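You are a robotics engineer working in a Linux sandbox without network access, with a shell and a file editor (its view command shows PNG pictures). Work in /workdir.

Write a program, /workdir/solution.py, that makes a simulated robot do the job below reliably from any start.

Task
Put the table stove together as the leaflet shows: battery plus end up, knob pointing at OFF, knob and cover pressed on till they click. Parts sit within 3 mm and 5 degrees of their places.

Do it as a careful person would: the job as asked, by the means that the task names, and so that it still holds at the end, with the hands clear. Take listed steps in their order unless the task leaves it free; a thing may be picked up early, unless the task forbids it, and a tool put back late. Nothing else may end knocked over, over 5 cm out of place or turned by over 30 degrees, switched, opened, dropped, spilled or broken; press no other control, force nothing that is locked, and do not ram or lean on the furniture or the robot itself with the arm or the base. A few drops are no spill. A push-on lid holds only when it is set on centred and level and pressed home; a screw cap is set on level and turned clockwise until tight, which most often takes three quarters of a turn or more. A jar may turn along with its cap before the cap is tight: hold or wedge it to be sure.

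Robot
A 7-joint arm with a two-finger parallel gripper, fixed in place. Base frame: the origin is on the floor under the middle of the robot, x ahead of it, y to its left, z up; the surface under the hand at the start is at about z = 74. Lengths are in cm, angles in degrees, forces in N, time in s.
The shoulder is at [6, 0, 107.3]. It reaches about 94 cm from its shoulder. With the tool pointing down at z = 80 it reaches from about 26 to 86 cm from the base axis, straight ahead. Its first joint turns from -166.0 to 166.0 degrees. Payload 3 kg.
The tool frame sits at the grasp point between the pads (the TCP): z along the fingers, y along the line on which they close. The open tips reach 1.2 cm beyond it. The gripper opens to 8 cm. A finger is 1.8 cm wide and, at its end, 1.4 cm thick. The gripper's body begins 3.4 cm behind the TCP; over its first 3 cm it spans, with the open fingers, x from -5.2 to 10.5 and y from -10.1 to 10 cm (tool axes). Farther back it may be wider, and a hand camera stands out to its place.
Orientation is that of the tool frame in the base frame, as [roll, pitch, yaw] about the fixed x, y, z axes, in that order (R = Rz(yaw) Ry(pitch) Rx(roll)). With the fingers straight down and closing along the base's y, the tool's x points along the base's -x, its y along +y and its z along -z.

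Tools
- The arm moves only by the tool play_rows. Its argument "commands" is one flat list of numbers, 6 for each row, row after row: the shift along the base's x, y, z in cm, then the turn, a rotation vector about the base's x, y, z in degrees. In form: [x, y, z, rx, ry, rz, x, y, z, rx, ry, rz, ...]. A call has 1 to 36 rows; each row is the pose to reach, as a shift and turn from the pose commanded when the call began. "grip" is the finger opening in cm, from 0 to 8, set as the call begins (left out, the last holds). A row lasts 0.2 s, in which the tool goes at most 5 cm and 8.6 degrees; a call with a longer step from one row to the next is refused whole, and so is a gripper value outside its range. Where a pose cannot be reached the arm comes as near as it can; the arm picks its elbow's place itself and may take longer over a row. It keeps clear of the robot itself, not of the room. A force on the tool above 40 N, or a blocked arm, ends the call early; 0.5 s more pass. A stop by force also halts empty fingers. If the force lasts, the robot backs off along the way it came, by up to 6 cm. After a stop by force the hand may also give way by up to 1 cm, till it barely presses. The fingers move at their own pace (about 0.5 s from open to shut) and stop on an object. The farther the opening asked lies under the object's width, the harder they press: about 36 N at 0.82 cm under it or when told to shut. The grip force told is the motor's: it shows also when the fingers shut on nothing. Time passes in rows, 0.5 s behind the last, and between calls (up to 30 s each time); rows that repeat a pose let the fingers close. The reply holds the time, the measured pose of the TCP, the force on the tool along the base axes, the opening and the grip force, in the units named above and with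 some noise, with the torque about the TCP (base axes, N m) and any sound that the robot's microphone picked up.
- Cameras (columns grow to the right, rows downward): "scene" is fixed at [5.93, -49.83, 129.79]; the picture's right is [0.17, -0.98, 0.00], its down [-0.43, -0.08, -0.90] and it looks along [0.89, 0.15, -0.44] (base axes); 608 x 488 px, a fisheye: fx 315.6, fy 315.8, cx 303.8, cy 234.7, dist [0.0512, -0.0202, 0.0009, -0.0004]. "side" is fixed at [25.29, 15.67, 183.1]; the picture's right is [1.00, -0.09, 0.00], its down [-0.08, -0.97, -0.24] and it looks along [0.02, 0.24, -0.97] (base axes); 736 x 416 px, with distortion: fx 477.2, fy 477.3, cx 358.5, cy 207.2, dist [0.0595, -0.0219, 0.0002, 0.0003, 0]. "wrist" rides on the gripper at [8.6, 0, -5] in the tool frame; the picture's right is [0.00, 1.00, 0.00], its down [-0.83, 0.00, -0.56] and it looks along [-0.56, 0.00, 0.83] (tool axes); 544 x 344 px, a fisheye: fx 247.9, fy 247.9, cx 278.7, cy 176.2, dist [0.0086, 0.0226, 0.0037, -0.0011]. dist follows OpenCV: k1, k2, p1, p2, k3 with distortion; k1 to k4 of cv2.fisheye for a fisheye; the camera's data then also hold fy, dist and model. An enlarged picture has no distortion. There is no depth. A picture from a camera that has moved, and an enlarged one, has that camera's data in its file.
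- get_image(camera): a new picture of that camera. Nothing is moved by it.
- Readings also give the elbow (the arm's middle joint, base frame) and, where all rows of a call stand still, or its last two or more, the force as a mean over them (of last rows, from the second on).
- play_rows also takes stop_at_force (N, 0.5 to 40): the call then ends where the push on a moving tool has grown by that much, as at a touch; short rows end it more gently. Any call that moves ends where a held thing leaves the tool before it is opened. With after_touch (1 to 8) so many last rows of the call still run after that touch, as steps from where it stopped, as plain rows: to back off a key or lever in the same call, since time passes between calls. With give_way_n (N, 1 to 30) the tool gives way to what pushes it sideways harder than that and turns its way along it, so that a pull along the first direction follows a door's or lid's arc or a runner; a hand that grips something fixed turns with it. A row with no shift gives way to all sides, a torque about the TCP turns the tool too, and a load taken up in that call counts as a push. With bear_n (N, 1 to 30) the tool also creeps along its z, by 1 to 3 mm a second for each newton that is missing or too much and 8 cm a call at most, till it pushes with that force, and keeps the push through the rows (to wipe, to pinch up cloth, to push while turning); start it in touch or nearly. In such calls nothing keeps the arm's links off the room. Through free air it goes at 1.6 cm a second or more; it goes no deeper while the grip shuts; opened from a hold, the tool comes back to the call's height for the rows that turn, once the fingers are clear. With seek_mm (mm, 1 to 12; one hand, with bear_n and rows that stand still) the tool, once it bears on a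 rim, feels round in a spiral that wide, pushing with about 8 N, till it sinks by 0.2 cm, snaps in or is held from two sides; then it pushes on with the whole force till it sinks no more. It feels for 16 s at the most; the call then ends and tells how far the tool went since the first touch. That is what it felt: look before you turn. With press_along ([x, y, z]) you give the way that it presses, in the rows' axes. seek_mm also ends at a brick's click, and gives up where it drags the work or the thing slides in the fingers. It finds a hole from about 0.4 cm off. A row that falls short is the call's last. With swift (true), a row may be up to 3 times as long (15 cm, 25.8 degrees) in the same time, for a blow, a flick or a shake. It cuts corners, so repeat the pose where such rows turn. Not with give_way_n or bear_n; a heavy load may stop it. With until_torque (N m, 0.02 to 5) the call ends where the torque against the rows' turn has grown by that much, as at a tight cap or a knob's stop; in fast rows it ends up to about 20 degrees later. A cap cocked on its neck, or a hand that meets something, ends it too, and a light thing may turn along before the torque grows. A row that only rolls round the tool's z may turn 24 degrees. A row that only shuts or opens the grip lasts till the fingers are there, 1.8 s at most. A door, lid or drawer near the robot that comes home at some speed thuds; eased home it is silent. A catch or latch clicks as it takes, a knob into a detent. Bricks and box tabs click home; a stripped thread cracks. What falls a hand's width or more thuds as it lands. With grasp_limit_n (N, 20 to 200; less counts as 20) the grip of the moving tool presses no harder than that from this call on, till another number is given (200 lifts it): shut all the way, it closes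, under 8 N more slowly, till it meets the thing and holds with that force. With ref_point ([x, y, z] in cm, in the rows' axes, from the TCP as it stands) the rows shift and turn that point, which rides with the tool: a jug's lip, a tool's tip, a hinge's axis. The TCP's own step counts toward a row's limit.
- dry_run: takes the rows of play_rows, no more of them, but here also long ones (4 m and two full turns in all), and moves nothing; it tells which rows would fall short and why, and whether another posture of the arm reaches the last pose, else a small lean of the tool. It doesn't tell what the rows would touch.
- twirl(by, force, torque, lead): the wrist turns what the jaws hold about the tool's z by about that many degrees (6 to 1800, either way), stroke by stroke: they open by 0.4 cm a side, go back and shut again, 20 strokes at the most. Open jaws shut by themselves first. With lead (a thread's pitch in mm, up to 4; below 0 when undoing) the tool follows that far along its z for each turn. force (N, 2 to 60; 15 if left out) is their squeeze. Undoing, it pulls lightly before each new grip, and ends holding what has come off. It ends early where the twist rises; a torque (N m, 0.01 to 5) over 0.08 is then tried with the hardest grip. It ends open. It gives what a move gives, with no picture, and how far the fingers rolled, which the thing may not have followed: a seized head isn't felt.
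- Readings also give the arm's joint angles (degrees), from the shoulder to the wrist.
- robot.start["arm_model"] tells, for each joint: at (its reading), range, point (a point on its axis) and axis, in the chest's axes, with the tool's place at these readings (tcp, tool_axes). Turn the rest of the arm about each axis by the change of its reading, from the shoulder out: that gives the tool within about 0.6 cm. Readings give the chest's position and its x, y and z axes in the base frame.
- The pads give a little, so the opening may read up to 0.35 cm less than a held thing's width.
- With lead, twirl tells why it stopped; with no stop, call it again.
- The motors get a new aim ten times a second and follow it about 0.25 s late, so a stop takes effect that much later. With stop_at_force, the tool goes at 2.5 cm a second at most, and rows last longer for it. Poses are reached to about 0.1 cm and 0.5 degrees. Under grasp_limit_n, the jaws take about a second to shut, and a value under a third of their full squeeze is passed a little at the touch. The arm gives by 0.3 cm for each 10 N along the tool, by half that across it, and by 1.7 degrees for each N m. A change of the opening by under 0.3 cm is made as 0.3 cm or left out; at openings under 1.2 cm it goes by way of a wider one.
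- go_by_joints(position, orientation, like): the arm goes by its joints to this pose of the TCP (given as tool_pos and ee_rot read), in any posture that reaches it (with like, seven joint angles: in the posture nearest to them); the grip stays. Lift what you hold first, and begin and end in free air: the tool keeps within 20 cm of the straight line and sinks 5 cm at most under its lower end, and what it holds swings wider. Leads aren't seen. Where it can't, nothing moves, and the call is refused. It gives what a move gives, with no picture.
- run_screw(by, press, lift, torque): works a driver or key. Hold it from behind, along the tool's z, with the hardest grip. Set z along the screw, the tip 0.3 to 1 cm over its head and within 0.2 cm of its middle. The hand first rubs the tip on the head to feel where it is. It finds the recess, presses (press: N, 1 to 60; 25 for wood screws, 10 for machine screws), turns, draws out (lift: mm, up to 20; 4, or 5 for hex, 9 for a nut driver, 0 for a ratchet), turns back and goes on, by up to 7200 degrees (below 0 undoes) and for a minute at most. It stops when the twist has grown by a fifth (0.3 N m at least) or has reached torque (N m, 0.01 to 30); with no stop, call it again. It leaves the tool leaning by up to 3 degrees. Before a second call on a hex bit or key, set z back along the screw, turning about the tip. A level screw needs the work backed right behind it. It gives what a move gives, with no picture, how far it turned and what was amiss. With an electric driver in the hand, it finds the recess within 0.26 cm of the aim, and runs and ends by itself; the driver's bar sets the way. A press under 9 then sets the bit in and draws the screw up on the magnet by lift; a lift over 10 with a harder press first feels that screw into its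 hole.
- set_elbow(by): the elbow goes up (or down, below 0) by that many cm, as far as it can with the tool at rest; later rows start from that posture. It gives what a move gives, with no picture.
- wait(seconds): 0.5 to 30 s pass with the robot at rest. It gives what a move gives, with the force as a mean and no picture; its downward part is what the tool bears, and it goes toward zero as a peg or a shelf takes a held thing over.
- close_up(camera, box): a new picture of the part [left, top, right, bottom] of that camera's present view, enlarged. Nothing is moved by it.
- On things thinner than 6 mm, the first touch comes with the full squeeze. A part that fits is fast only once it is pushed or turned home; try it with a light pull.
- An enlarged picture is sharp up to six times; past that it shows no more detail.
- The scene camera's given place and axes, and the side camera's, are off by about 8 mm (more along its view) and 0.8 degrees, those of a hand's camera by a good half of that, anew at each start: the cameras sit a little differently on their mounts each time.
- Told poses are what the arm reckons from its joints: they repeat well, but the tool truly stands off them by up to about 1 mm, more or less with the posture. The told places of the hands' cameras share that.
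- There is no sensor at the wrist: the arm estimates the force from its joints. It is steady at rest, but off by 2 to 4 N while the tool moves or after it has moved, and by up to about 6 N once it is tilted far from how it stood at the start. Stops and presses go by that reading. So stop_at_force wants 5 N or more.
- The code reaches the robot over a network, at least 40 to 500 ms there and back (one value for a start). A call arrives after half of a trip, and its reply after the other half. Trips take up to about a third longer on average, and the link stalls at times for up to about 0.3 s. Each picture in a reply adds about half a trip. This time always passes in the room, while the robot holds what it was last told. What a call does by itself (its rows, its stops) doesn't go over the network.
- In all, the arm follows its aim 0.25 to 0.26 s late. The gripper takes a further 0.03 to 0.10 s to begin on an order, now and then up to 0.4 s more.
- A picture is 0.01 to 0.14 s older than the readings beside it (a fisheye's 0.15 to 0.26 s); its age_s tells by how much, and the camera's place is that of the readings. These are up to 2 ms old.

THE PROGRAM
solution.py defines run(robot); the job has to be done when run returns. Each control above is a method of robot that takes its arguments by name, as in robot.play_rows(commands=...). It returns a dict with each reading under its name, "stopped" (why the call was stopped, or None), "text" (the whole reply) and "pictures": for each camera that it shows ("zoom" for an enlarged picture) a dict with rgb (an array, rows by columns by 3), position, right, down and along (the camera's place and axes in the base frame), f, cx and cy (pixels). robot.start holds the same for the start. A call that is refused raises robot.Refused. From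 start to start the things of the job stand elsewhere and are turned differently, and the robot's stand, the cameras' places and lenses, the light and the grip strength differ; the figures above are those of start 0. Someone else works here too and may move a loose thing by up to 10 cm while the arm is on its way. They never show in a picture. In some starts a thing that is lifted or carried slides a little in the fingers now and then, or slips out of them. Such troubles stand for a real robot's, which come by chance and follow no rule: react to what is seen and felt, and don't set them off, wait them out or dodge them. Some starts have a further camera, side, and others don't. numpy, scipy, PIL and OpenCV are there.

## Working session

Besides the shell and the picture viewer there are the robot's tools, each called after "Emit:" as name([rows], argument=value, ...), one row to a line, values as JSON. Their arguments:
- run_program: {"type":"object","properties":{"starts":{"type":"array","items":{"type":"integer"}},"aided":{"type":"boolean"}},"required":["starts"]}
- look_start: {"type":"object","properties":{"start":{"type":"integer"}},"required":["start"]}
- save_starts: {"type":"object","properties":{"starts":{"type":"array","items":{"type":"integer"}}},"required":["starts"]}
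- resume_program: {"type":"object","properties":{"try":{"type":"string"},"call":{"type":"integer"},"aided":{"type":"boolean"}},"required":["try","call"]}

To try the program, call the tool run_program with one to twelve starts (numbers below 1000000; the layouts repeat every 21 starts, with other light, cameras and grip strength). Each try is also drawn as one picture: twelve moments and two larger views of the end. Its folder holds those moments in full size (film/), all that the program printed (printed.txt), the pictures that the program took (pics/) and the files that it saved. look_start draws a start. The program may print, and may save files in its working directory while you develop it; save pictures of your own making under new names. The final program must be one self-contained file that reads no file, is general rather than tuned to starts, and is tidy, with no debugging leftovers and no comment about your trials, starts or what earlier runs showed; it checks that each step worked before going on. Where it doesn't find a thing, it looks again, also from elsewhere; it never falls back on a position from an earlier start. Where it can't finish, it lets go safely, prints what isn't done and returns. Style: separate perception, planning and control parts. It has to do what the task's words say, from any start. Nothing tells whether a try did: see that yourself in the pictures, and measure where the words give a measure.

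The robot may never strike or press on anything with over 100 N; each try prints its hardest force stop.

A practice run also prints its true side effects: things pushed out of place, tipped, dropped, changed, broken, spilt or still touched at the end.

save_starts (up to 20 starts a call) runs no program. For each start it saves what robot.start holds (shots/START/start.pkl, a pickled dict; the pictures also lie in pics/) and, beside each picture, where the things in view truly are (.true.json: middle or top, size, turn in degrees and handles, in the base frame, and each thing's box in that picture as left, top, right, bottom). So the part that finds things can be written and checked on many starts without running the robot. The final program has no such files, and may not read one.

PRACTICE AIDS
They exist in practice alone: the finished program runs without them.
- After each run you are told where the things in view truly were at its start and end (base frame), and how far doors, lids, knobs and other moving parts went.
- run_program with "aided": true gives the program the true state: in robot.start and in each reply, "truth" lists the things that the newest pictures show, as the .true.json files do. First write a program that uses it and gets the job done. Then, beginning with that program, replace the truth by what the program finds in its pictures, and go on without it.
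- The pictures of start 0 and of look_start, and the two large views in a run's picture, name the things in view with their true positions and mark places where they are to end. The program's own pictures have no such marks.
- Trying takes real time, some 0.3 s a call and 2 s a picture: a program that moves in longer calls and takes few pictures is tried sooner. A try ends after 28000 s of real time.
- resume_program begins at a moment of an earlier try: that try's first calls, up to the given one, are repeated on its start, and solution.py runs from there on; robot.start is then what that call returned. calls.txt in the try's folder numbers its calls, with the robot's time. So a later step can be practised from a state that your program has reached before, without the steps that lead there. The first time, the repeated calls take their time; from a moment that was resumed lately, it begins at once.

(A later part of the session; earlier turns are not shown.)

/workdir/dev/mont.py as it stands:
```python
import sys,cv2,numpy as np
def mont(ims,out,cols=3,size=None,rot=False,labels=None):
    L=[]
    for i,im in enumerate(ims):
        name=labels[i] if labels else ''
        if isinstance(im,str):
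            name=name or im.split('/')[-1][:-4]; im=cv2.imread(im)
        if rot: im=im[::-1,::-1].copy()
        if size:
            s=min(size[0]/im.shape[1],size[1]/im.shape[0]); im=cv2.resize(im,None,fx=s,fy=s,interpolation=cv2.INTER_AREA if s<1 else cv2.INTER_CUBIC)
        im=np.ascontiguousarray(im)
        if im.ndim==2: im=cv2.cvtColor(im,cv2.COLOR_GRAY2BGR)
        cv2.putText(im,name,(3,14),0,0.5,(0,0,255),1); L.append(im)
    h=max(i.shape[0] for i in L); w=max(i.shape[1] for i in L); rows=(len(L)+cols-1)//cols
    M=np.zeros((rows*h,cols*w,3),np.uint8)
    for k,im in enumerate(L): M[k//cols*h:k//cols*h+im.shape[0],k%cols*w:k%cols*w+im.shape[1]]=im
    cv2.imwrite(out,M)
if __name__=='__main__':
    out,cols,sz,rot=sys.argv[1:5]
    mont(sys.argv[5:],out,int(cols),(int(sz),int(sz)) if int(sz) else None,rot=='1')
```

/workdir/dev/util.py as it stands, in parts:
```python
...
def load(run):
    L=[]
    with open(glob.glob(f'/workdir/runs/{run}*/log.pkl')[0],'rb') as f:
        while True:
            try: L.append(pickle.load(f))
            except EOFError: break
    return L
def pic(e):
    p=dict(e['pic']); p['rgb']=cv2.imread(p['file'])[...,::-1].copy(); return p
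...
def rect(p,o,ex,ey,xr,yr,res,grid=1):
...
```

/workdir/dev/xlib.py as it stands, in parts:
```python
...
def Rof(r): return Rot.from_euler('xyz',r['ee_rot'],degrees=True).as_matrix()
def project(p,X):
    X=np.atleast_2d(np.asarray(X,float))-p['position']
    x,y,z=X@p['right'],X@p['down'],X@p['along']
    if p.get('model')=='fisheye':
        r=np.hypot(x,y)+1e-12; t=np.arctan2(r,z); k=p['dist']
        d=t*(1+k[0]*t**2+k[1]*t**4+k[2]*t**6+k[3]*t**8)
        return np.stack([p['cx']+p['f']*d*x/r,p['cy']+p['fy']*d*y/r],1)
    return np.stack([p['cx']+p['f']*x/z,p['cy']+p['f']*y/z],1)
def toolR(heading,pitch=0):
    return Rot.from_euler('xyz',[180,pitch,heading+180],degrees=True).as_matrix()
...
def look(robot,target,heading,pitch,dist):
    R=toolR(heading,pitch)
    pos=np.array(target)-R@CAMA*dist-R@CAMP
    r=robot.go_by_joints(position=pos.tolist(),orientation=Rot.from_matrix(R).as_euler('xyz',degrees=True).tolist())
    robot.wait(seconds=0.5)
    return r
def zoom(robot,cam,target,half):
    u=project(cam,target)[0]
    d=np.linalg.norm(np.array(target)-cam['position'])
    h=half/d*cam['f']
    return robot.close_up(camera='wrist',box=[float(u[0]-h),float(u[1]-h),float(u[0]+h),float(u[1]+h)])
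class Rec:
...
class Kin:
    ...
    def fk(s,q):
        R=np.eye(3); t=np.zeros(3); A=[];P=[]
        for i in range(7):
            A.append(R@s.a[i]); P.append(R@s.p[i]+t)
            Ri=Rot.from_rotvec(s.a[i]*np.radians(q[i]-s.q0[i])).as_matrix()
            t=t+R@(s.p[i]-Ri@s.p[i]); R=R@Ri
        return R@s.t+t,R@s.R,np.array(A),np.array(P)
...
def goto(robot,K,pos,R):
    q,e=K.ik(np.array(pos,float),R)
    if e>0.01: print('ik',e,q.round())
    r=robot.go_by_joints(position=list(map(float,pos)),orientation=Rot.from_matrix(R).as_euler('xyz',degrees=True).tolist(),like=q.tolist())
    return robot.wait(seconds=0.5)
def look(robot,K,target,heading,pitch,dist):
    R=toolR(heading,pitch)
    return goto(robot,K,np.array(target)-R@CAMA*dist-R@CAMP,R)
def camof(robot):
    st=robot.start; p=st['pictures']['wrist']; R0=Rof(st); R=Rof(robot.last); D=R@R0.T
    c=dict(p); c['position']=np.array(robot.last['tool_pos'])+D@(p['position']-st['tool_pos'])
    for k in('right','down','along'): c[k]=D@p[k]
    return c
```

View /workdir/tmp/a.png

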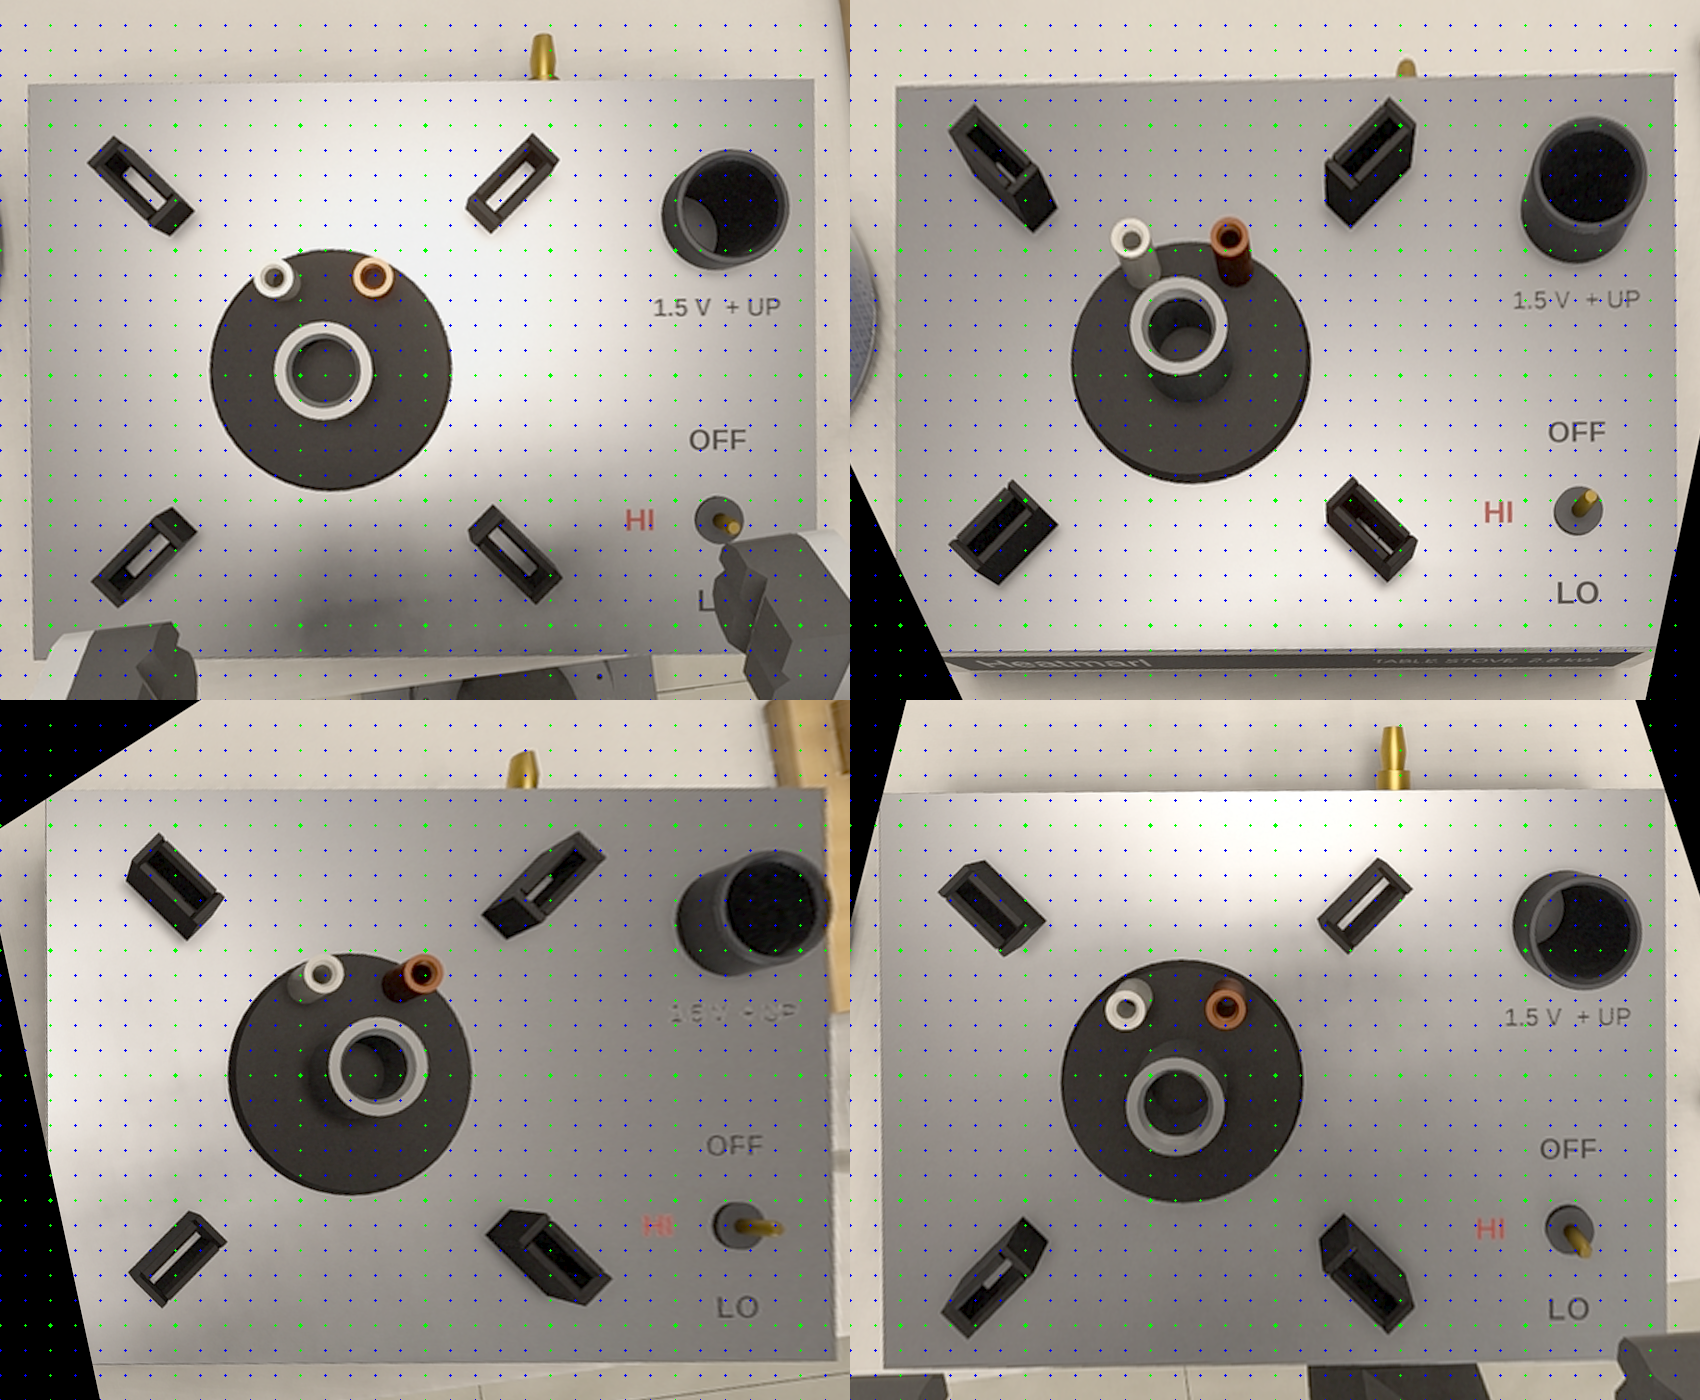

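```bash
cd /workdir; python3 - <<'E'
import sys; sys.path.insert(0,'dev')
from util import *
from xlib import Kin
from scipy.spatial.transform import Rotation as Rot
L=load('006'); A=[];b=[];M=[]
st=pickle.load(open('shots/0/start.pkl','rb')); K=Kin(st)
for e in L:
    if 'pic' in e and e['n']<55:
        p=e['pic']; R=Rot.from_euler('xyz',e['ee_rot'],degrees=True).as_matrix()
        A.append(np.c_[R,np.eye(3)]); b.append(p['position']-e['tool_pos']); M.append(R.T@np.c_[p['right'],p['down'],p['along']])
        if e['n']<20: print(e['n'],p['position'],e['tool_pos'],p['along'].tolist(),p['age_s'])
A=np.vstack(A);b=np.concatenate(b); x=np.linalg.lstsq(A,b,rcond=None)[0]; print(x,(A@x-b).reshape(-1,3)[::5]); print(np.mean(M,0).tolist())
for e in L:
    if e['call'] in('go_by_joints','wait') and e['n']<50:
        print(e['call'],e['t'],np.round(e['args'].get('position',0),2),e['tool_pos'],e['ee_rot'],K.fk(e['joint angles'])[0]-e['tool_pos'],e['force'])
for s in range(21):
    st=pickle.load(open(f'shots/{s}/start.pkl','rb')); p=st['pictures']['wrist']; m=st['arm_model']; R=np.array(m['tool_axes']).T
    print(s,np.array(m['tcp'])+[0,0,107.3]-st['tool_pos'],p['position']-st['tool_pos']-R@x[:3],(R.T@p['along']).round(4).tolist(),(R.T@p['right']).round(4).tolist())
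E
```

```text
7 [ 18.67  26.9  102.74] [24.61, 32.94, 97.82] [0.4001, 0.3918, -0.8285] 0.163
8 [ 18.67  26.9  102.74] [24.61, 32.94, 97.82] [0.4001, 0.3918, -0.8285] 0.186
9 [ 18.67  26.9  102.74] [24.61, 32.94, 97.82] [0.4001, 0.3919, -0.8285] 0.163
10 [ 18.67  26.91 102.74] [24.61, 32.94, 97.82] [0.4001, 0.3919, -0.8285] 0.164
11 [ 18.67  26.9  102.74] [24.61, 32.94, 97.82] [0.4001, 0.3919, -0.8285] 0.164
14 [ 18.62  48.93 101.06] [25.01, 43.35, 96.15] [0.4302, -0.3621, -0.8269] 0.186
15 [ 18.62  48.93 101.06] [25.01, 43.35, 96.15] [0.4302, -0.3621, -0.8269] 0.186
16 [ 18.62  48.93 101.06] [25.01, 43.35, 96.15] [0.4302, -0.3621, -0.8269] 0.186
17 [ 18.62  48.93 101.06] [25.01, 43.35, 96.15] [0.4302, -0.3621, -0.8269] 0.163
18 [ 18.62  48.93 101.07] [25.01, 43.35, 96.15] [0.4302, -0.3621, -0.8269] 0.186
[ 8.631  0.006 -5.056  0.2    0.01  -0.135] [[ 0.006 -0.008  0.016]
 [-0.012 -0.011  0.011]
 [-0.013 -0.004 -0.019]
 [ 0.014  0.006 -0.004]
 [ 0.016  0.005  0.003]
 [-0.013  0.026  0.005]
 [ 0.    -0.008 -0.012]]
[[0.0005241296456515903, -0.827179709846872, -0.5619417469273449], [0.9999912727853858, 0.000518823736708545, 0.00014239695522970416], [0.00017783471448894317, -0.5619856864694194, 0.8272014410346927]]
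go_by_joints 1.8 [ 45.  30. 115.] [45.0, 30.0, 115.0] [179.9, 0.1, -144.9] [ 0.012 -0.025  0.026] [-1.5, 0.2, -0.7]
wait 2.8 0 [44.99, 30.01, 115.0] [179.9, 0.1, -145.0] [ 0.04  -0.059  0.026] [-0.6, -0.2, -0.1]
go_by_joints 3.8 [ 45.  30. 115.] [44.99, 30.01, 115.0] [179.9, 0.1, -145.0] [ 0.04  -0.059  0.026] [-0.6, -0.1, -0.1]
wait 4.8 0 [44.99, 30.01, 115.0] [179.9, 0.1, -145.0] [ 0.04  -0.059  0.026] [-0.5, -0.2, -0.1]
go_by_joints 6.6 [24.62 32.95 97.8 ] [24.61, 32.93, 97.78] [-179.7, -0.1, -135.2] [-0.024 -0.028  0.006] [-0.8, -0.4, -0.2]
wait 7.6 0 [24.61, 32.94, 97.82] [-179.8, -0.1, -135.2] [ 0.02  -0.04  -0.042] [-0.2, -0.5, -0.1]
go_by_joints 11.1 [25.   43.4  96.15] [25.03, 43.36, 96.16] [-179.9, 0.0, 139.9] [-0.004  0.013  0.004] [-0.4, -1.0, -0.2]
wait 12.1 0 [25.01, 43.35, 96.15] [-179.9, 0.0, 140.0] [-0.06   0.056  0.014] [-0.3, -1.1, -0.1]
go_by_joints 18.0 [35.53 33.74 96.15] [35.51, 33.71, 96.11] [179.9, 0.2, -45.0] [ 0.029 -0.018  0.024] [-0.2, -0.6, -1.1]
wait 19.1 0 [35.51, 33.71, 96.12] [179.9, 0.2, -45.1] [-0.028  0.032  0.014] [-0.1, -0.6, -1.2]
go_by_joints 22.1 [33.14 41.04 96.2 ] [33.12, 41.0, 96.16] [179.9, -9.8, 40.2] [-0.012  0.035  0.044] [-1.1, -1.3, 0.2]
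wait 23.1 0 [33.13, 40.99, 96.17] [179.9, -9.8, 40.0] [-0.022  0.045  0.034] [-0.9, -1.1, 0.2]
go_by_joints 26.4 [27.49 35.81 95.05] [27.5, 35.8, 95.11] [-179.9, -34.1, 45.1] [ 0.031 -0.032 -0.029] [-3.6, -2.0, -0.2]
wait 27.5 0 [27.5, 35.82, 95.09] [-179.9, -34.0, 45.1] [-0.016  0.005  0.007] [-3.5, -2.2, -0.1]
go_by_joints 30.6 [30.19 40.44 94.51] [30.12, 40.44, 94.47] [179.8, -25.1, -80.3] [ 0.082 -0.04   0.048] [-2.2, -1.0, -0.5]
wait 31.6 0 [30.17, 40.44, 94.48] [179.8, -25.1, -80.1] [-0.041  0.003  0.038] [-2.4, -1.0, -0.5]
go_by_joints 34.6 [30.7  38.76 94.59] [30.69, 38.72, 94.59] [-179.8, -20.1, 169.8] [ 0.016 -0.03   0.008] [-0.1, -0.5, 0.2]
wait 35.7 0 [30.67, 38.72, 94.6] [-179.8, -20.0, 170.0] [-0.02  -0.003 -0.007] [-0.1, -0.5, 0.4]
0 [ 0.   -0.01  0.  ] [ 0.191 -0.028 -0.125] [-0.5625, -0.0003, 0.8269] [0.0009, 1.0, 0.0011]
1 [0.01 0.02 0.  ] [ 0.051 -0.119 -0.115] [-0.5635, 0.0003, 0.8262] [0.0009, 1.0, 0.0001]
2 [0.01 0.02 0.02] [ 0.158  0.118 -0.101] [-0.564, -0.0004, 0.8258] [-0.001, 1.0, -0.0003]
3 [ 0.   -0.01  0.01] [ 0.142 -0.097 -0.094] [-0.5618, -0.0001, 0.8272] [-0.0003, 1.0, -0.0]
4 [-0.01  0.02 -0.01] [-0.065  0.154 -0.125] [-0.5629, -0.0023, 0.8265] [-0.0018, 1.0, 0.0016]
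5 [ 0.   -0.01  0.01] [ 0.159  0.127 -0.159] [-0.5632, 0.0, 0.8264] [-0.0007, 1.0, -0.0005]
6 [-0.01  0.01 -0.01] [-0.147 -0.141 -0.165] [-0.5631, -0.0014, 0.8265] [-0.0004, 1.0, 0.0014]
7 [-0.02 -0.01 -0.01] [-0.198  0.06  -0.164] [-0.5614, -0.0011, 0.8276] [0.0, 1.0, 0.0013]
8 [0.01 0.   0.01] [ 0.093 -0.245 -0.152] [-0.5621, -0.0001, 0.827] [0.0011, 1.0, 0.0008]
9 [-0.01  0.03  0.01] [-0.029 -0.128 -0.116] [-0.5614, -0.0011, 0.8276] [-0.0018, 1.0, 0.0002]
10 [ 0.02 -0.01  0.01] [ 0.095 -0.228 -0.128] [-0.5623, -0.0013, 0.827] [-0.0015, 1.0, 0.0006]
11 [ 0.01 -0.01 -0.02] [-0.079  0.202 -0.186] [-0.5623, 0.0016, 0.8269] [0.001, 1.0, -0.0011]
12 [ 0.03  0.01 -0.02] [ 0.162 -0.237 -0.463] [-0.5621, -0.0004, 0.8271] [0.0002, 1.0, 0.0005]
13 [-0.01  0.    0.01] [-0.183 -0.019 -0.122] [-0.562, -0.0002, 0.8271] [0.0005, 1.0, 0.0006]
14 [0.02 0.   0.02] [-0.074 -0.128 -0.086] [-0.5626, -0.0002, 0.8267] [0.0005, 1.0, 0.0006]
15 [0. 0. 0.] [ 0.217  0.028 -0.135] [-0.5628, -0.0018, 0.8266] [-0.0008, 1.0, 0.0017]
16 [0.   0.   0.01] [ 0.14  -0.149 -0.137] [-0.5646, 0.0008, 0.8253] [0.0011, 1.0, -0.0003]
17 [ 0.   -0.01 -0.  ] [-0.106 -0.145 -0.14 ] [-0.562, -0.0011, 0.8271] [-0.0016, 1.0, 0.0004]
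18 [-0.01  0.    0.01] [-0.165  0.031 -0.089] [-0.5632, -0.0019, 0.8264] [-0.0014, 1.0, 0.0014]
19 [0.01 0.01 0.01] [-0.173  0.097 -0.115] [-0.5611, 0.0, 0.8278] [-0.0001, 1.0, -0.0]
20 [0.   0.   0.01] [ 0.2    0.016 -0.137] [-0.5636, 0.0001, 0.826] [-0.0012, 1.0, -0.0008]
```

```bash
cd /workdir; python3 - <<'E'
import sys; sys.path.insert(0,'dev')
from util import *
from scipy.spatial.transform import Rotation as Rot
from scipy.optimize import least_squares
L={e['n']:e for e in load('006')}
c=np.array([31.5,39.6,78]); a=np.radians(-52); ex=np.array([np.cos(a),np.sin(a),0]); ey=np.array([-ex[1],ex[0],0]); c=c-ey*1.3
P=dict(white=[(274,278),(1131,238),(323,973),(1125,1009)],copper=[(373,276),(1229,237),(424,974),(1226,1009)],centre=[(323,371),(1179,326),(378,1066),(1175,1106)],
stem=[(733,527),(1591,497),(778,1229),(1585,1250)],well=[(731,205),(1590,171),(779,907),(1585,933)],BL=[(34,660),None,None,(884,1368)],TL=[(28,85),(895,87),None,(879,793)],TR=[(814,79),(1674,73),(826,787),(1665,788)],
disc=[(331,370),(1190,356),(354,1070),(1181,1083)],OFF=[(718,440),(1577,432),(735,1146),(1568,1149)],
s1a=[(533,134),(1390,98),(581,831),(1378,858)],s1b=[(559,160),(1416,123),(606,857),(1404,884)],s3a=[(117,607),None,(164,1302),(967,1338)],s1c=[(491,233),(1351,228),(507,940),None],washer=[(719,520),(1579,509),(741,1225),(1570,1230)])
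obs=[]
for k,(name,l) in enumerate(P.items()):
    for n,u in zip((36,8,15,29),l):
        if u is None: continue
        p=L[n]['pic']; X=c+ex*(-17+u[0]%850*.04)+ey*(15-u[1]%700*.04)-p['position']; d=np.array([X@p['right'],X@p['down'],X@p['along']])
        obs.append((k,n,d[:2]/d[2]))
Rc=np.array([[0,-.8268,-.5625],[1,0,0],[0,-.5625,.8268]])
def res(x):
    o=[]
    for k,n,d in obs:
        e=L[n]; R=Rot.from_euler('xyz',e['ee_rot'],degrees=True).as_matrix()
        X=x[6+3*k:9+3*k]; X=c+ex*X[0]+ey*X[1]+[0,0,X[2]-4]
        q=(Rc@Rot.from_rotvec(x[3:6]).as_matrix()).T@(R.T@(X-e['tool_pos'])-[8.6,0,-5]-x[:3]); o+=list((q[:2]/q[2]-d)*400)
    return np.r_[o,x[:3]*.3]
x0=np.r_[np.zeros(6),np.tile([0,0,5.],len(P))]
r=least_squares(res,x0,loss='soft_l1'); print(r.x[:3],np.degrees(r.x[3:6]),r.fun.std())
X=r.x[6:].reshape(-1,3)
for k,n in enumerate(P): print(n,X[k],X[k]-[*X[2,:2],X[7,2]])
E
```

```text
[-0.446  0.023  0.448] [-0.045  0.39   0.172] 0.7180745796214709
white [-5.207  3.201  6.668] [-1.757  3.273  1.777]
copper [-1.717  3.203  6.695] [1.733 3.275 1.804]
centre [-3.45  -0.072  6.897] [0.    0.    2.006]
stem [11.168 -5.738  6.122] [14.617 -5.666  1.231]
well [11.025  5.741  6.372] [14.475  5.813  1.481]
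BL [-14.711 -10.951   4.85 ] [-11.262 -10.879  -0.041]
TL [-14.924  10.753   4.769] [-11.474  10.825  -0.122]
TR [14.852 10.912  4.891] [18.302 10.984  0.   ]
disc [-3.426 -0.016  5.334] [0.023 0.056 0.443]
OFF [11.125 -2.745  4.973] [14.575 -2.673  0.082]
s1a [3.911 8.353 6.381] [7.361 8.424 1.49 ]
s1b [4.829 7.431 6.391] [8.279 7.503 1.5  ]
s3a [-10.732  -8.243   6.652] [-7.282 -8.171  1.761]
s1c [2.588 5.07  4.94 ] [6.038 5.142 0.049]
washer [11.125 -5.719  5.115] [14.574 -5.647  0.224]
```

```bash
cd /workdir; cat dev/xlib.py > solution.py; cat >> solution.py <<'E'
def rows(robot,pos,R):
    p0=np.array(robot.last['tool_pos']); R0=Rof(robot.last); d=np.array(pos)-p0; w=Rot.from_matrix(R@R0.T).as_rotvec(degrees=True)
    n=int(max(np.linalg.norm(d)/4,np.linalg.norm(w)/8))+1
    r=robot.play_rows(commands=np.concatenate([np.r_[d,w]*k/n for k in list(range(1,n+1))+[n,n]]).tolist())
    print(r['tool_pos'],r['joint angles'],r['stopped']); return r
def run(robot):
    robot=Rec(robot); K=Kin(robot.start)
    T={}
    for t in robot.start['truth']: T.setdefault(t['name'],[]).append(t)
    side=robot.start['pictures']['side']; C=side['position']
    goto(robot,K,[55,20,120],toolR(110,0))
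    P=np.array([58,25,122.]); v=(P-C)/np.linalg.norm(P-C)
    z=np.array([np.cos(1.9),np.sin(1.9),0]); z-=v*(z@v); z/=np.linalg.norm(z)
    for name,x in (('yz',v),('xz',np.cross(v,z)),('yz',v),('xz2',-np.cross(v,z))):
        R=np.column_stack([x,np.cross(z,x),z])
        rows(robot,P+z*4,R)
        robot.tag='hand'+name
        for cen,h in ((P-z*10,135),(P+z*1,45)):
            u=project(side,cen)[0]
            robot.close_up(camera='side',box=[u[0]-h,u[1]-h,u[0]+h,u[1]+h])
    goto(robot,K,[45,30,115],toolR(35,0))
    for name,half,views in [('igniter',3,[(-60,15),(120,15),(200,0)]),('stove knob',3,[(-60,15),(120,15),(200,0),(20,-30)]),('battery cover',3.5,[(-60,15),(120,15)]),('centre cap',2.2,[(-60,15),(110,15)]),
        ('parts stand',12,[(-45,5),(135,5),(40,0),(220,-25)]),('support fin',5.5,[(-45,10),(-20,-10),(40,0),(200,-10)]),('flame probe',3,[(-60,10),(120,0)]),
        ('drip pan',9,[(0,10),(170,10),(80,-25)]),('battery',4,[(70,20),(170,15)]),('flame ring',3.5,[(0,20),(170,20),(90,-30)]),('burner head',3.8,[(0,20),(180,20),(90,-30)])]:
        t=T[name][0]; c=np.array(t['centre'])
        goto(robot,K,[*robot.last['tool_pos'][:2],102],Rof(robot.last))
        for heading,pitch in views:
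          try:
            r=look(robot,K,c,heading,pitch,29 if half>8 or name=='flame probe' else 24)
            robot.tag=name
            z=zoom(robot,camof(robot),c,half)
            if r['stopped']: print(name,r['stopped'])
          except robot.Refused as e: print(name,e)
E
mkdir -p dev/src; cat > dev/src/10_geometry.py <<'E'
# ======================================================================================
# Geometry: frames (4 x 4 matrices) and solids
# ======================================================================================

X, Y, Z = np.eye(3)


def frame(place=(0, 0, 0), turn=(0, 0, 0)):
    """A frame from its origin and a rotation vector in degrees."""
    pose = np.eye(4)
    pose[:3, :3] = cv2.Rodrigues(np.radians(np.asarray(turn, float)))[0]
    pose[:3, 3] = place
    return pose


def inverse(pose):
    back = np.eye(4)
    back[:3, :3] = pose[:3, :3].T
    back[:3, 3] = -pose[:3, :3].T @ pose[:3, 3]
    return back


def apply(pose, points):
    return np.asarray(points, float) @ pose[:3, :3].T + pose[:3, 3]


def shifted(pose, shift):
    return frame(shift) @ pose


def turn_between(start, end):
    """The rotation vector in degrees, about the base axes, from one frame to another."""
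    return Rotation.from_matrix(end[:3, :3] @ start[:3, :3].T).as_rotvec(degrees=True)


def unit(vectors):
    return vectors / (norm(vectors, axis=-1, keepdims=True) + 1e-12)


def wrap(angle):
    return (angle + 180.0) % 360.0 - 180.0


def bearing(vector):
    return np.degrees(np.arctan2(vector[1], vector[0]))


def heading_vector(angle):
    return np.array([np.cos(np.radians(angle)), np.sin(np.radians(angle)), 0.0])


def lean_of(pose):
    """The angle between a frame's z axis and the vertical."""
    return np.degrees(np.arccos(np.clip(pose[2, 2], -1, 1)))


def spaced(start, end, step):
    """Points spread evenly over a segment, leaving out its ends."""
    count = max(1, int(round(norm(end - start) / step)))
    return start + (np.arange(count)[:, None] + 0.5) / count * (end - start)


def lattice(*axes):
    return np.stack(np.meshgrid(*axes, indexing="ij"), -1).reshape(-1, len(axes))


def span(reach, step):
    """Values from -reach to reach that include zero."""
    count = int(np.ceil(reach / step - 1e-9))
    return np.arange(-count, count + 1) * step


def circle(radius, height, step):
    angles = np.linspace(0, 2 * np.pi, max(6, int(2 * np.pi * radius / step)), endpoint=False)
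    radial = np.stack([np.cos(angles), np.sin(angles), 0 * angles], 1)
    return radial * radius + Z * height, radial


class Lathe:
    """A solid of revolution, given by its counter-clockwise (radius, height) outline."""

    def __init__(self, outline, at=(0, 0, 0)):
        self.corners = np.array(outline, float)
        self.at = np.array(at, float)
        self.sides = np.roll(self.corners, -1, 0) - self.corners
        self.normals = unit(self.sides[:, ::-1] * (1, -1))

    def edges(self, eye, step):
        """Points and tangents on the creases and on the silhouette, as seen from eye."""
        eye = eye - self.at
        points, tangents = [], []
        for i, (radius, height) in enumerate(self.corners):
            before, after = self.normals[i - 1], self.normals[i]
            if radius == 0:
                continue
            ring, radial = circle(radius, height, step)
            if before @ after > 0.88:
                sight = np.stack([((eye - ring) * radial).sum(1), eye[2] - ring[:, 2]], 1)
                rim = (sight @ before) * (sight @ after) < 0
                ring, radial = ring[rim], radial[rim]
            points.append(ring)
            tangents.append(radial[:, [1, 0, 2]] * (-1, 1, 0))
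            needed = after @ (radius, height - eye[2])
            offered = after[0] * norm(eye[:2])
            if abs(needed) < abs(offered):
                for sign in (-1, 1):
                    out = heading_vector(bearing(eye) + sign * np.degrees(np.arccos(needed / offered)))
                    start = out * radius + Z * height
                    along = out * self.sides[i, 0] + Z * self.sides[i, 1]
                    points.append(spaced(start, start + along, step))
                    tangents.append(np.tile(unit(along), (len(points[-1]), 1)))
        return np.vstack(points) + self.at, np.vstack(tangents)

    def hides(self, points, eye):
        """Which of the points this solid hides from eye."""
        start, ray = points - self.at, unit(eye - points)
        (x, y, z), (dx, dy, dz) = start.T[:, :, None], ray.T[:, :, None]
        across, up = self.normals.T
        rest = (self.normals * self.corners).sum(1) - up * z
        a = across ** 2 * (dx * dx + dy * dy) - (up * dz) ** 2 + 1e-12
        b = across ** 2 * (x * dx + y * dy) + rest * up * dz
        square = b * b - a * (across ** 2 * (x * x + y * y) - rest ** 2)
        hidden = np.zeros(len(points), bool)
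        for sign in (-1, 1):
            way = (sign * np.sqrt(np.maximum(square, 0)) - b) / a
            dr = np.hypot(x + way * dx, y + way * dy) - self.corners[:, 0]
            dh = z + way * dz - self.corners[:, 1]
            share = (dr * self.sides[:, 0] + dh * self.sides[:, 1]) / (self.sides ** 2).sum(1)
            on_face = (abs(dr * across + dh * up) < 1e-4) & (share >= 0) & (share <= 1)
            hidden |= (on_face & (way > 0.02)).any(1)
        return hidden

    def skin(self, step):
        rings = [self.corners] + [spaced(c, c + s, step) for c, s in zip(self.corners, self.sides)
                                  if norm(s) > step]
        return np.vstack([circle(r, h, step)[0] for r, h in np.vstack(rings) if r > 0]) + self.at


class Prism:
    """An (x, z) outline, star-shaped about its first corner, extruded over a range of y."""

    def __init__(self, outline, depth, pose=np.eye(4)):
        count = len(outline)
        self.corners = apply(pose, [(x, y, z) for y in depth for x, z in outline])
        self.lines, faces = [], []
        for i in range(count):
            j = (i + 1) % count
            self.lines += [(i, j), (i + count, j + count), (i, i + count)]
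            faces += [(i, j, j + count), (i, j + count, i + count)]
            if 0 < i < count - 1:
                faces += [(0, i, j), (count, i + count, j + count)]
        self.faces = self.corners[np.array(faces)]

    def edges(self, eye, step):
        ends = self.corners[np.array(self.lines)]
        points = [spaced(a, b, step) for a, b in ends]
        return np.vstack(points), np.repeat(unit(ends[:, 1] - ends[:, 0]), [len(p) for p in points], 0)

    def hides(self, points, eye):
        faces = self.faces - eye
        shares = (points - eye) @ np.linalg.inv(faces[abs(np.linalg.det(faces)) > 1e-9])
        behind = (shares.sum(2) - 1) * norm(points - eye, axis=1) > 0.02
        return (behind & (shares.min(2) >= 0)).any(0)

    def skin(self, step):
        points = [self.corners, self.edges(None, step)[0]]
        for a, b, c in self.faces:
            for start in spaced(a, b, step):
                points.append(spaced(start, start + (c - b) * norm(start - a) / norm(b - a), step))
        return np.vstack(points)


def block(x, y, z, pose=np.eye(4)):
    return Prism([(x[0], z[0]), (x[1], z[0]), (x[1], z[1]), (x[0], z[1])], y, pose)


class Shape:
    """Some solids in a common frame; those listed as plain hide things but show no edges."""

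    def __init__(self, solids, plain=()):
        self.solids, self.plain = list(solids), list(plain)

    def hides(self, points, eye):
        hidden = np.zeros(len(points), bool)
        for solid in self.solids + self.plain:
            hidden[~hidden] = solid.hides(points[~hidden], eye)
        return hidden

    def edges(self, eye, step):
        return [np.vstack(part) for part in zip(*(solid.edges(eye, step) for solid in self.solids))]

    @lru_cache(maxsize=None)
    def skin(self, step):
        return np.vstack([solid.skin(step) for solid in self.solids + self.plain])


E
cat > dev/src/00_head.py <<'E'
"""Puts the table stove together as its leaflet shows.

Lengths are in cm, angles in degrees and forces in N. The parts of the program are: geometry
and the shapes of the things, perception (the hand camera alone), planning, control, and the job.
"""

from dataclasses import dataclass, field
from functools import cached_property, lru_cache

import cv2
import numpy as np
from numpy.linalg import norm
from scipy.spatial.transform import Rotation


E
```

```text
(no output)
```

Emit:
run_program(starts=[0], aided=true)

```text
start 0: the program crashed; ended at 8 s after 4 calls; force stops 0; side effects: none; picture: runs/007_start0/film.png
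truly, at the start (base frame, cm): table stove middle [31.5, 39.6, 77.5], turned -52.0 degrees; igniter middle [40.1, 20.7, 76.2], turned 52.0 degrees; flame probe middle [63.6, 33.1, 76.4], turned -123.0 degrees; burner head middle [5.0, 50.9, 76.3], turned 6.0 degrees; flame ring middle [4.3, 68.2, 74.7], turned 175.0 degrees; centre cap middle [51.3, 7.6, 75.2], turned -39.0 degrees; drip pan middle [18.7, 63.3, 75.0], turned -43.0 degrees; support fin middle [54.7, 29.9, 78.7], turned 45.0 degrees; support fin middle [58.3, 26.3, 78.7], turned 45.0 degrees; support fin middle [61.8, 22.8, 78.7], turned 45.0 degrees; support fin middle [65.4, 19.3, 78.7], turned 45.0 degrees; battery middle [15.5, 83.0, 77.1], turned -170.0 degrees; battery cover middle [45.3, 18.4, 75.4], turned 140.0 degrees; stove knob middle [40.2, 13.5, 75.4], turned -111.0 degrees; parts stand middle [58.2, 22.7, 75.2], turned -45.0 degrees; leaflet middle [63.8, 57.0, 87.3], turned -49.0 degrees
truly, at the end (base frame, cm): table stove middle [31.5, 39.6, 77.5], turned -52.0 degrees; igniter middle [40.1, 20.7, 76.2], turned 52.0 degrees; flame probe middle [63.6, 33.1, 76.4], turned -123.0 degrees; burner head middle [5.0, 50.9, 76.3], turned 6.0 degrees; flame ring middle [4.3, 68.2, 74.7], turned 175.0 degrees; centre cap middle [51.3, 7.6, 75.2], turned -39.0 degrees; drip pan middle [18.7, 63.3, 75.0], turned -43.0 degrees; support fin middle [54.7, 29.9, 78.7], turned 45.0 degrees; support fin middle [58.3, 26.3, 78.7], turned 45.0 degrees; support fin middle [61.8, 22.8, 78.7], turned 45.0 degrees; support fin middle [65.4, 19.3, 78.7], turned 45.0 degrees; battery middle [15.5, 83.0, 77.1], turned -170.0 degrees; battery cover middle [45.3, 18.4, 75.4], turned 140.0 degrees; stove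 knob middle [40.2, 13.5, 75.4], turned -111.0 degrees
[56.8, 28.78, 121.84] [22.4, 8.5, -15.6, 110.0, 85.5, 100.5, -148.3] None
Traceback (most recent call last):
  File "solution.py", line 94, in run
    robot.close_up(camera='side',box=[u[0]-h,u[1]-h,u[0]+h,u[1]+h])
    ~~~~~~~~~~~~~~^^^^^^^^^^^^^^^^^^^^^^^^^^^^^^^^^^^^^^^^^^^^^^^^^
  File "solution.py", line 32, in f
    r=getattr(s.r,name)(**k); s.n+=1
Refused: 778.6244605245064 is not a number from 0 to 736
```

```bash
cd /workdir; python3 - <<'E'
s=open('solution.py').read()
s=s.replace("goto(robot,K,[55,20,120],toolR(110,0))","goto(robot,K,[40,40,112],toolR(150,0))").replace("P=np.array([58,25,122.])","P=np.array([32,42,112.])").replace("np.cos(1.9),np.sin(1.9)","np.cos(2.7),np.sin(2.7)")
s=s.replace("box=[u[0]-h,u[1]-h,u[0]+h,u[1]+h])\n    goto","box=np.clip([u[0]-h,u[1]-h,u[0]+h,u[1]+h],0,[736,416,736,416]).tolist())\n    goto")
open('solution.py','w').write(s)
E
cat > dev/src/30_vision.py <<'E'
# ======================================================================================
# Perception, part 1: pictures and the fitting of shapes to their edges
# ======================================================================================


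def sample(image, pixels):
    """Bilinear look-up at an array of pixel positions."""
    flat = pixels.reshape(-1, 2).astype(np.float32)
    padded = np.pad(flat, ((0, -len(flat) % 1024), (0, 0))).reshape(-1, 1024, 2)
    if not len(flat):
        return np.zeros(pixels.shape[:-1] + image.shape[2:], image.dtype)
    values = cv2.remap(image, padded, None, cv2.INTER_LINEAR)
    return values.reshape(-1, *image.shape[2:])[:len(flat)].reshape(pixels.shape[:-1] + image.shape[2:])


class View:
    """A distortion-free picture with the state of the hand that took it."""

    def __init__(self, picture, tool, opening, mount):
        self.bytes = np.asarray(picture["rgb"], np.uint8)[..., :3]
        self.focal = picture["f"]
        self.centre = np.array([picture["cx"], picture["cy"]]) - 0.5
        self.size = np.array(self.bytes.shape[1::-1])
        self.tool, self.opening = tool, opening
        self.set_mount(mount)

    def set_mount(self, mount):
        self.pose = self.tool @ mount
        self.eye = self.pose[:3, 3]
        self.from_base = inverse(self.pose)

    def flatten(self, points):
        """Pixels of points given in the camera's frame."""
        return points[..., :2] / np.maximum(points[..., 2:], 1e-3) * self.focal + self.centre

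    def pixels(self, points):
        return self.flatten(apply(self.from_base, points))

    def within(self, pixels, margin=4):
        return ((pixels >= margin) & (pixels <= self.size - 1 - margin)).all(-1)

    def on_level(self, pixels, height):
        """Where the rays through pixels meet a level plane."""
        flat = (np.asarray(pixels, float) - self.centre) / self.focal
        rays = flat @ self.pose[:3, :2].T + self.pose[:3, 2]
        return self.eye + rays * (height - self.eye[2]) / np.minimum(rays[..., 2:], -1e-3)

    @cached_property
    def rgb(self):
        return cv2.GaussianBlur(self.bytes.astype(np.float32), (0, 0), 0.8)

    @cached_property
    def slopes(self):
        """The colour gradients, and for each pixel the gradient that counts as faint there."""
        across = cv2.Sobel(self.rgb, cv2.CV_32F, 1, 0, scale=1 / 8)
        down = cv2.Sobel(self.rgb, cv2.CV_32F, 0, 1, scale=1 / 8)
        grain = np.median(norm(across[::4, ::4], axis=2))
        return across, down, np.float32(0.25 + 1.2 * grain + 0.006 * self.rgb.mean(2))

    @cached_property
    def directions(self):
        """For each pixel the doubled angle of its edge, as a vector that fades with the edge."""
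        across, down, faint = self.slopes
        xx, yy, xy = (across * across).sum(2), (down * down).sum(2), (across * down).sum(2)
        return np.dstack([xx - yy, 2 * xy]) / (xx + yy + (2 * faint) ** 2)[..., None]

    def sees(self, points, screens=()):
        """Which points lie in the picture, hidden neither by the hand nor by a (shape, pose)."""
        seen = self.within(self.pixels(points))
        for shape, pose in [(hand_shape(round(self.opening, 2)), self.tool), *screens]:
            back = inverse(pose)
            seen[seen] = ~shape.hides(apply(back, points[seen]), apply(back, self.eye))
        return seen


class Sighting:
    """The edges of a shape that one view should show, and their matches in the picture."""

    def __init__(self, view, shape, pose, screens=(), spacing=5.0):
        self.view, self.shape, self.screens, self.spacing = view, shape, list(screens), spacing
        self.expect(pose)

    def expect(self, pose):
        eye = apply(inverse(pose), self.view.eye)
        points, tangents = self.shape.edges(eye, self.spacing * norm(eye) / self.view.focal)
        seen = self.view.sees(apply(pose, points), [(self.shape, pose), *self.screens])
        self.points, self.tangents = points[seen], tangents[seen]

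    def outline(self, poses, which=slice(None)):
        """Pixels and unit normals of the edge points, for one pose or a stack of poses."""
        to_camera = self.view.from_base @ poses
        turn = np.swapaxes(to_camera[..., :3, :3], -1, -2)
        points = self.points[which] @ turn + to_camera[..., None, :3, 3]
        tangents = self.tangents[which] @ turn
        along = tangents[..., :2] * points[..., 2:] - points[..., :2] * tangents[..., 2:]
        return self.view.flatten(points), unit(along)[..., ::-1] * (1, -1)

    def scores(self, poses, blur=0.0, most=150):
        """How well the picture's edge directions agree with the shape at each pose (-1 to 1)."""
        if not len(self.points):
            return np.zeros(len(poses))
        directions = self.view.directions
        if blur > 0.5:
            directions = cv2.GaussianBlur(directions, (0, 0), blur)
        which = np.unique(np.linspace(0, len(self.points) - 1, most).astype(int))
        scores = []
        for some in np.array_split(poses, len(poses) // 2000 + 1):
            pixels, normals = self.outline(some, which)
            found, nx, ny = sample(directions, pixels), normals[..., 0], normals[..., 1]
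            scores.append((found[..., 0] * (nx * nx - ny * ny) + found[..., 1] * 2 * nx * ny).mean(1))
        return np.concatenate(scores)

    def match(self, pose, reach):
        """Looks for up to three edges of the picture within reach pixels of each edge point."""
        pixels, self.normals = self.outline(pose)
        steps = np.arange(-reach - 1, reach + 2)
        nx, ny = self.normals.T[:, :, None, None]
        line = pixels[:, None] + self.normals[:, None] * steps[:, None]
        beside = self.normals[:, None, ::-1] * (1.5, -1.5)
        band = np.stack([line - beside, line, line + beside])
        across, down, faint = (sample(image, band).mean(0) for image in self.view.slopes)
        size = norm(across * nx + down * ny, axis=2)
        square = size > 2 * norm(across * ny - down * nx, axis=2)
        strength = (size / np.maximum(faint, 0.1) * square * self.view.within(line))[:, 1:-1]
        before, here, after = size[:, :-2], size[:, 1:-1], size[:, 2:]
        strength = strength * (here >= before) * (here > after) * (strength > 1)
        offsets = steps[1:-1] + 0.5 * (after - before) / np.maximum(2 * here - before - after, 1e-6)
        best = np.argsort(-strength, axis=1)[:, :3]
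        strength = np.take_along_axis(strength, best, 1)
        self.trust = strength / (strength + 2) * np.minimum(1, 5 * strength / (strength[:, :1] + 1e-6)) ** 2
        offsets = np.take_along_axis(offsets, best, 1) * (strength > 0)
        self.targets = (pixels * self.normals).sum(1, keepdims=True) + offsets

    def places(self, pose):
        """Where the edge points lie along their normals."""
        return (self.view.flatten(apply(self.view.from_base @ pose, self.points)) * self.normals).sum(1)

    def pulls(self, pose, slack):
        """For each edge point the way to its likely match, in pixels, and a weight."""
        gaps = self.targets - self.places(pose)[:, None]
        odds = self.trust * np.exp(-0.5 * (gaps / slack) ** 2)
        total = odds.sum(1)
        return (odds * gaps).sum(1) / (total + 1e-9), total / (total + 0.25)

    def agrees(self, pose, slack=1.2):
        """Which edge points have an edge of the picture right beside them."""
        return ((abs(self.targets - self.places(pose)[:, None]) < slack) & (self.trust > 0.1)).any(1)


def adjust(sightings, poses_of, spread, reaches=(8, 3)):
    """Finds the small numbers, each known to about its spread, that lay the shapes on their edges.

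    poses_of(numbers) gives the pose of each sighting's shape. Returns the numbers.
    """
    spread = np.asarray(spread, float)
    numbers = np.zeros(len(spread))
    for reach in reaches:
        poses = poses_of(numbers)
        for sighting, pose in zip(sightings, poses):
            sighting.match(pose, reach)
        trials = [poses] + [poses_of(numbers + change) for change in np.diag(spread) * 1e-3]
        places = np.array([np.concatenate([s.places(p) for s, p in zip(sightings, t)]) for t in trials])
        effect = (places[1:] - places[0]) * 1e3
        for slack in np.geomspace(reach / 2, reach / 5, 6):
            pulls = [s.pulls(p, slack) for s, p in zip(sightings, poses_of(numbers))]
            gaps, weights = (np.concatenate(part) for part in zip(*pulls))
            weighted = effect * weights / (4 * slack) ** 2
            step = np.linalg.solve(weighted @ effect.T + np.eye(len(spread)), weighted @ gaps - numbers / spread)
            numbers = numbers + step * spread
    return numbers


E
```

```text
(no output)
```

Emit:
run_program(starts=[0], aided=true)

```text
start 0: the program ran to its end; ended at 234 s after 130 calls; force stops 0; side effects: none; picture: runs/008_start0/film.png
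truly, at the start (base frame, cm): table stove middle [31.5, 39.6, 77.5], turned -52.0 degrees; igniter middle [40.1, 20.7, 76.2], turned 52.0 degrees; flame probe middle [63.6, 33.1, 76.4], turned -123.0 degrees; burner head middle [5.0, 50.9, 76.3], turned 6.0 degrees; flame ring middle [4.3, 68.2, 74.7], turned 175.0 degrees; centre cap middle [51.3, 7.6, 75.2], turned -39.0 degrees; drip pan middle [18.7, 63.3, 75.0], turned -43.0 degrees; support fin middle [54.7, 29.9, 78.7], turned 45.0 degrees; support fin middle [58.3, 26.3, 78.7], turned 45.0 degrees; support fin middle [61.8, 22.8, 78.7], turned 45.0 degrees; support fin middle [65.4, 19.3, 78.7], turned 45.0 degrees; battery middle [15.5, 83.0, 77.1], turned -170.0 degrees; battery cover middle [45.3, 18.4, 75.4], turned 140.0 degrees; stove knob middle [40.2, 13.5, 75.4], turned -111.0 degrees; parts stand middle [58.2, 22.7, 75.2], turned -45.0 degrees; leaflet middle [63.8, 57.0, 87.3], turned -49.0 degrees
truly, at the end (base frame, cm): table stove middle [31.5, 39.6, 77.5], turned -52.0 degrees; igniter middle [40.1, 20.7, 76.2], turned 52.0 degrees; flame probe middle [63.6, 33.1, 76.4], turned -123.0 degrees; burner head middle [5.0, 50.9, 76.3], turned 6.0 degrees; flame ring middle [4.3, 68.2, 74.7], turned 175.0 degrees; centre cap middle [51.3, 7.6, 75.2], turned -39.0 degrees; drip pan middle [18.7, 63.3, 75.0], turned -43.0 degrees; support fin middle [54.7, 29.9, 78.7], turned 45.0 degrees; support fin middle [58.3, 26.3, 78.7], turned 45.0 degrees; support fin middle [61.8, 22.8, 78.7], turned 45.0 degrees; support fin middle [65.4, 19.3, 78.7], turned 45.0 degrees; battery middle [15.5, 83.0, 77.1], turned -170.0 degrees; battery cover middle [45.3, 18.4, 75.4], turned 140.0 degrees; stove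 knob middle [40.2, 13.5, 75.4], turned -111.0 degrees
[28.39, 43.65, 112.27] [43.1, 12.3, -6.6, 119.3, 73.1, 115.1, -155.5] None
[28.26, 43.6, 112.26] [-35.1, 86.2, 93.6, 126.5, 9.1, 64.8, -201.7] None
[28.43, 43.64, 112.25] [-35.1, 61.0, 87.9, 124.5, 32.9, 73.0, -130.0] None
[28.32, 43.64, 112.24] [-32.2, 41.4, 80.2, 122.9, 48.6, 84.2, -51.7] None
ik 0.12304142336635937 [ 47.  -2.   0. 151. -24.  38. 119.]
ik 0.05156616491492395 [ 38.  -8.   0. 160. -28.  33. 119.]
ik 0.03506592201842726 [ 39.   2.   0. 147. -26.  36. 119.]
ik 0.19331570039782006 [  25.    5.    0.  139.   27.   13. -209.]
ik 0.05485758055172106 [  23.   -2.    0.  138.   19.   22. -209.]
ik 0.09934610094528812 [ 74.  67.   0.  38.  15.  75. -99.]
battery it found no way there; nothing moved
ik 0.0639664640012574 [ 91.  70.   0.  29.   1. 109.   1.]
flame ring it found no way there; nothing moved
ik 0.1359765528624469 [106.  15.   0. 128. -27.  46. 119.]
```

```bash
cd /workdir; python3 - <<'E'
import sys; sys.path.insert(0,'dev')
from util import *
from scipy.spatial.transform import Rotation as Rot
L=[e for e in load('008') if 'pic' in e]
print([(e['n'],e['tag']) for e in L])
ims=[]
for k in (4,6):
    e=L[k]; R=Rot.from_euler('xyz',e['ee_rot'],degrees=True).as_matrix()
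    ims.append(rect(pic(e),e['tool_pos'],R[:,1] if 'yz' in e['tag'] else R[:,0],-R[:,2],(-15,15),(-4,30),0.04))
mont(ims,'tmp/a.png',2)
mont([pic(e)['rgb'][...,::-1] for e in L if e['tag'] in('stove knob','support fin')],'tmp/b.png',4,(420,420),True)
im=cv2.imread('tmp/b.png'); cv2.imwrite('tmp/b.png',255*(im/255)**.65)
E
```

```text
[(4, 'handyz'), (5, 'handyz'), (7, 'handxz'), (8, 'handxz'), (10, 'handyz'), (11, 'handyz'), (13, 'handxz2'), (14, 'handxz2'), (21, 'igniter'), (24, 'igniter'), (27, 'igniter'), (32, 'stove knob'), (35, 'stove knob'), (38, 'stove knob'), (41, 'stove knob'), (46, 'battery cover'), (49, 'battery cover'), (54, 'centre cap'), (57, 'centre cap'), (62, 'parts stand'), (65, 'parts stand'), (68, 'parts stand'), (71, 'parts stand'), (76, 'support fin'), (79, 'support fin'), (82, 'support fin'), (85, 'support fin'), (90, 'flame probe'), (93, 'flame probe'), (98, 'drip pan'), (101, 'drip pan'), (104, 'drip pan'), (109, 'battery'), (114, 'flame ring'), (117, 'flame ring'), (122, 'burner head'), (125, 'burner head'), (128, 'burner head')][ WARN:0@0.581] global loadsave.cpp:1063 imwrite_ Unsupported depth image for selected encoder is fallbacked to CV_8U.
```

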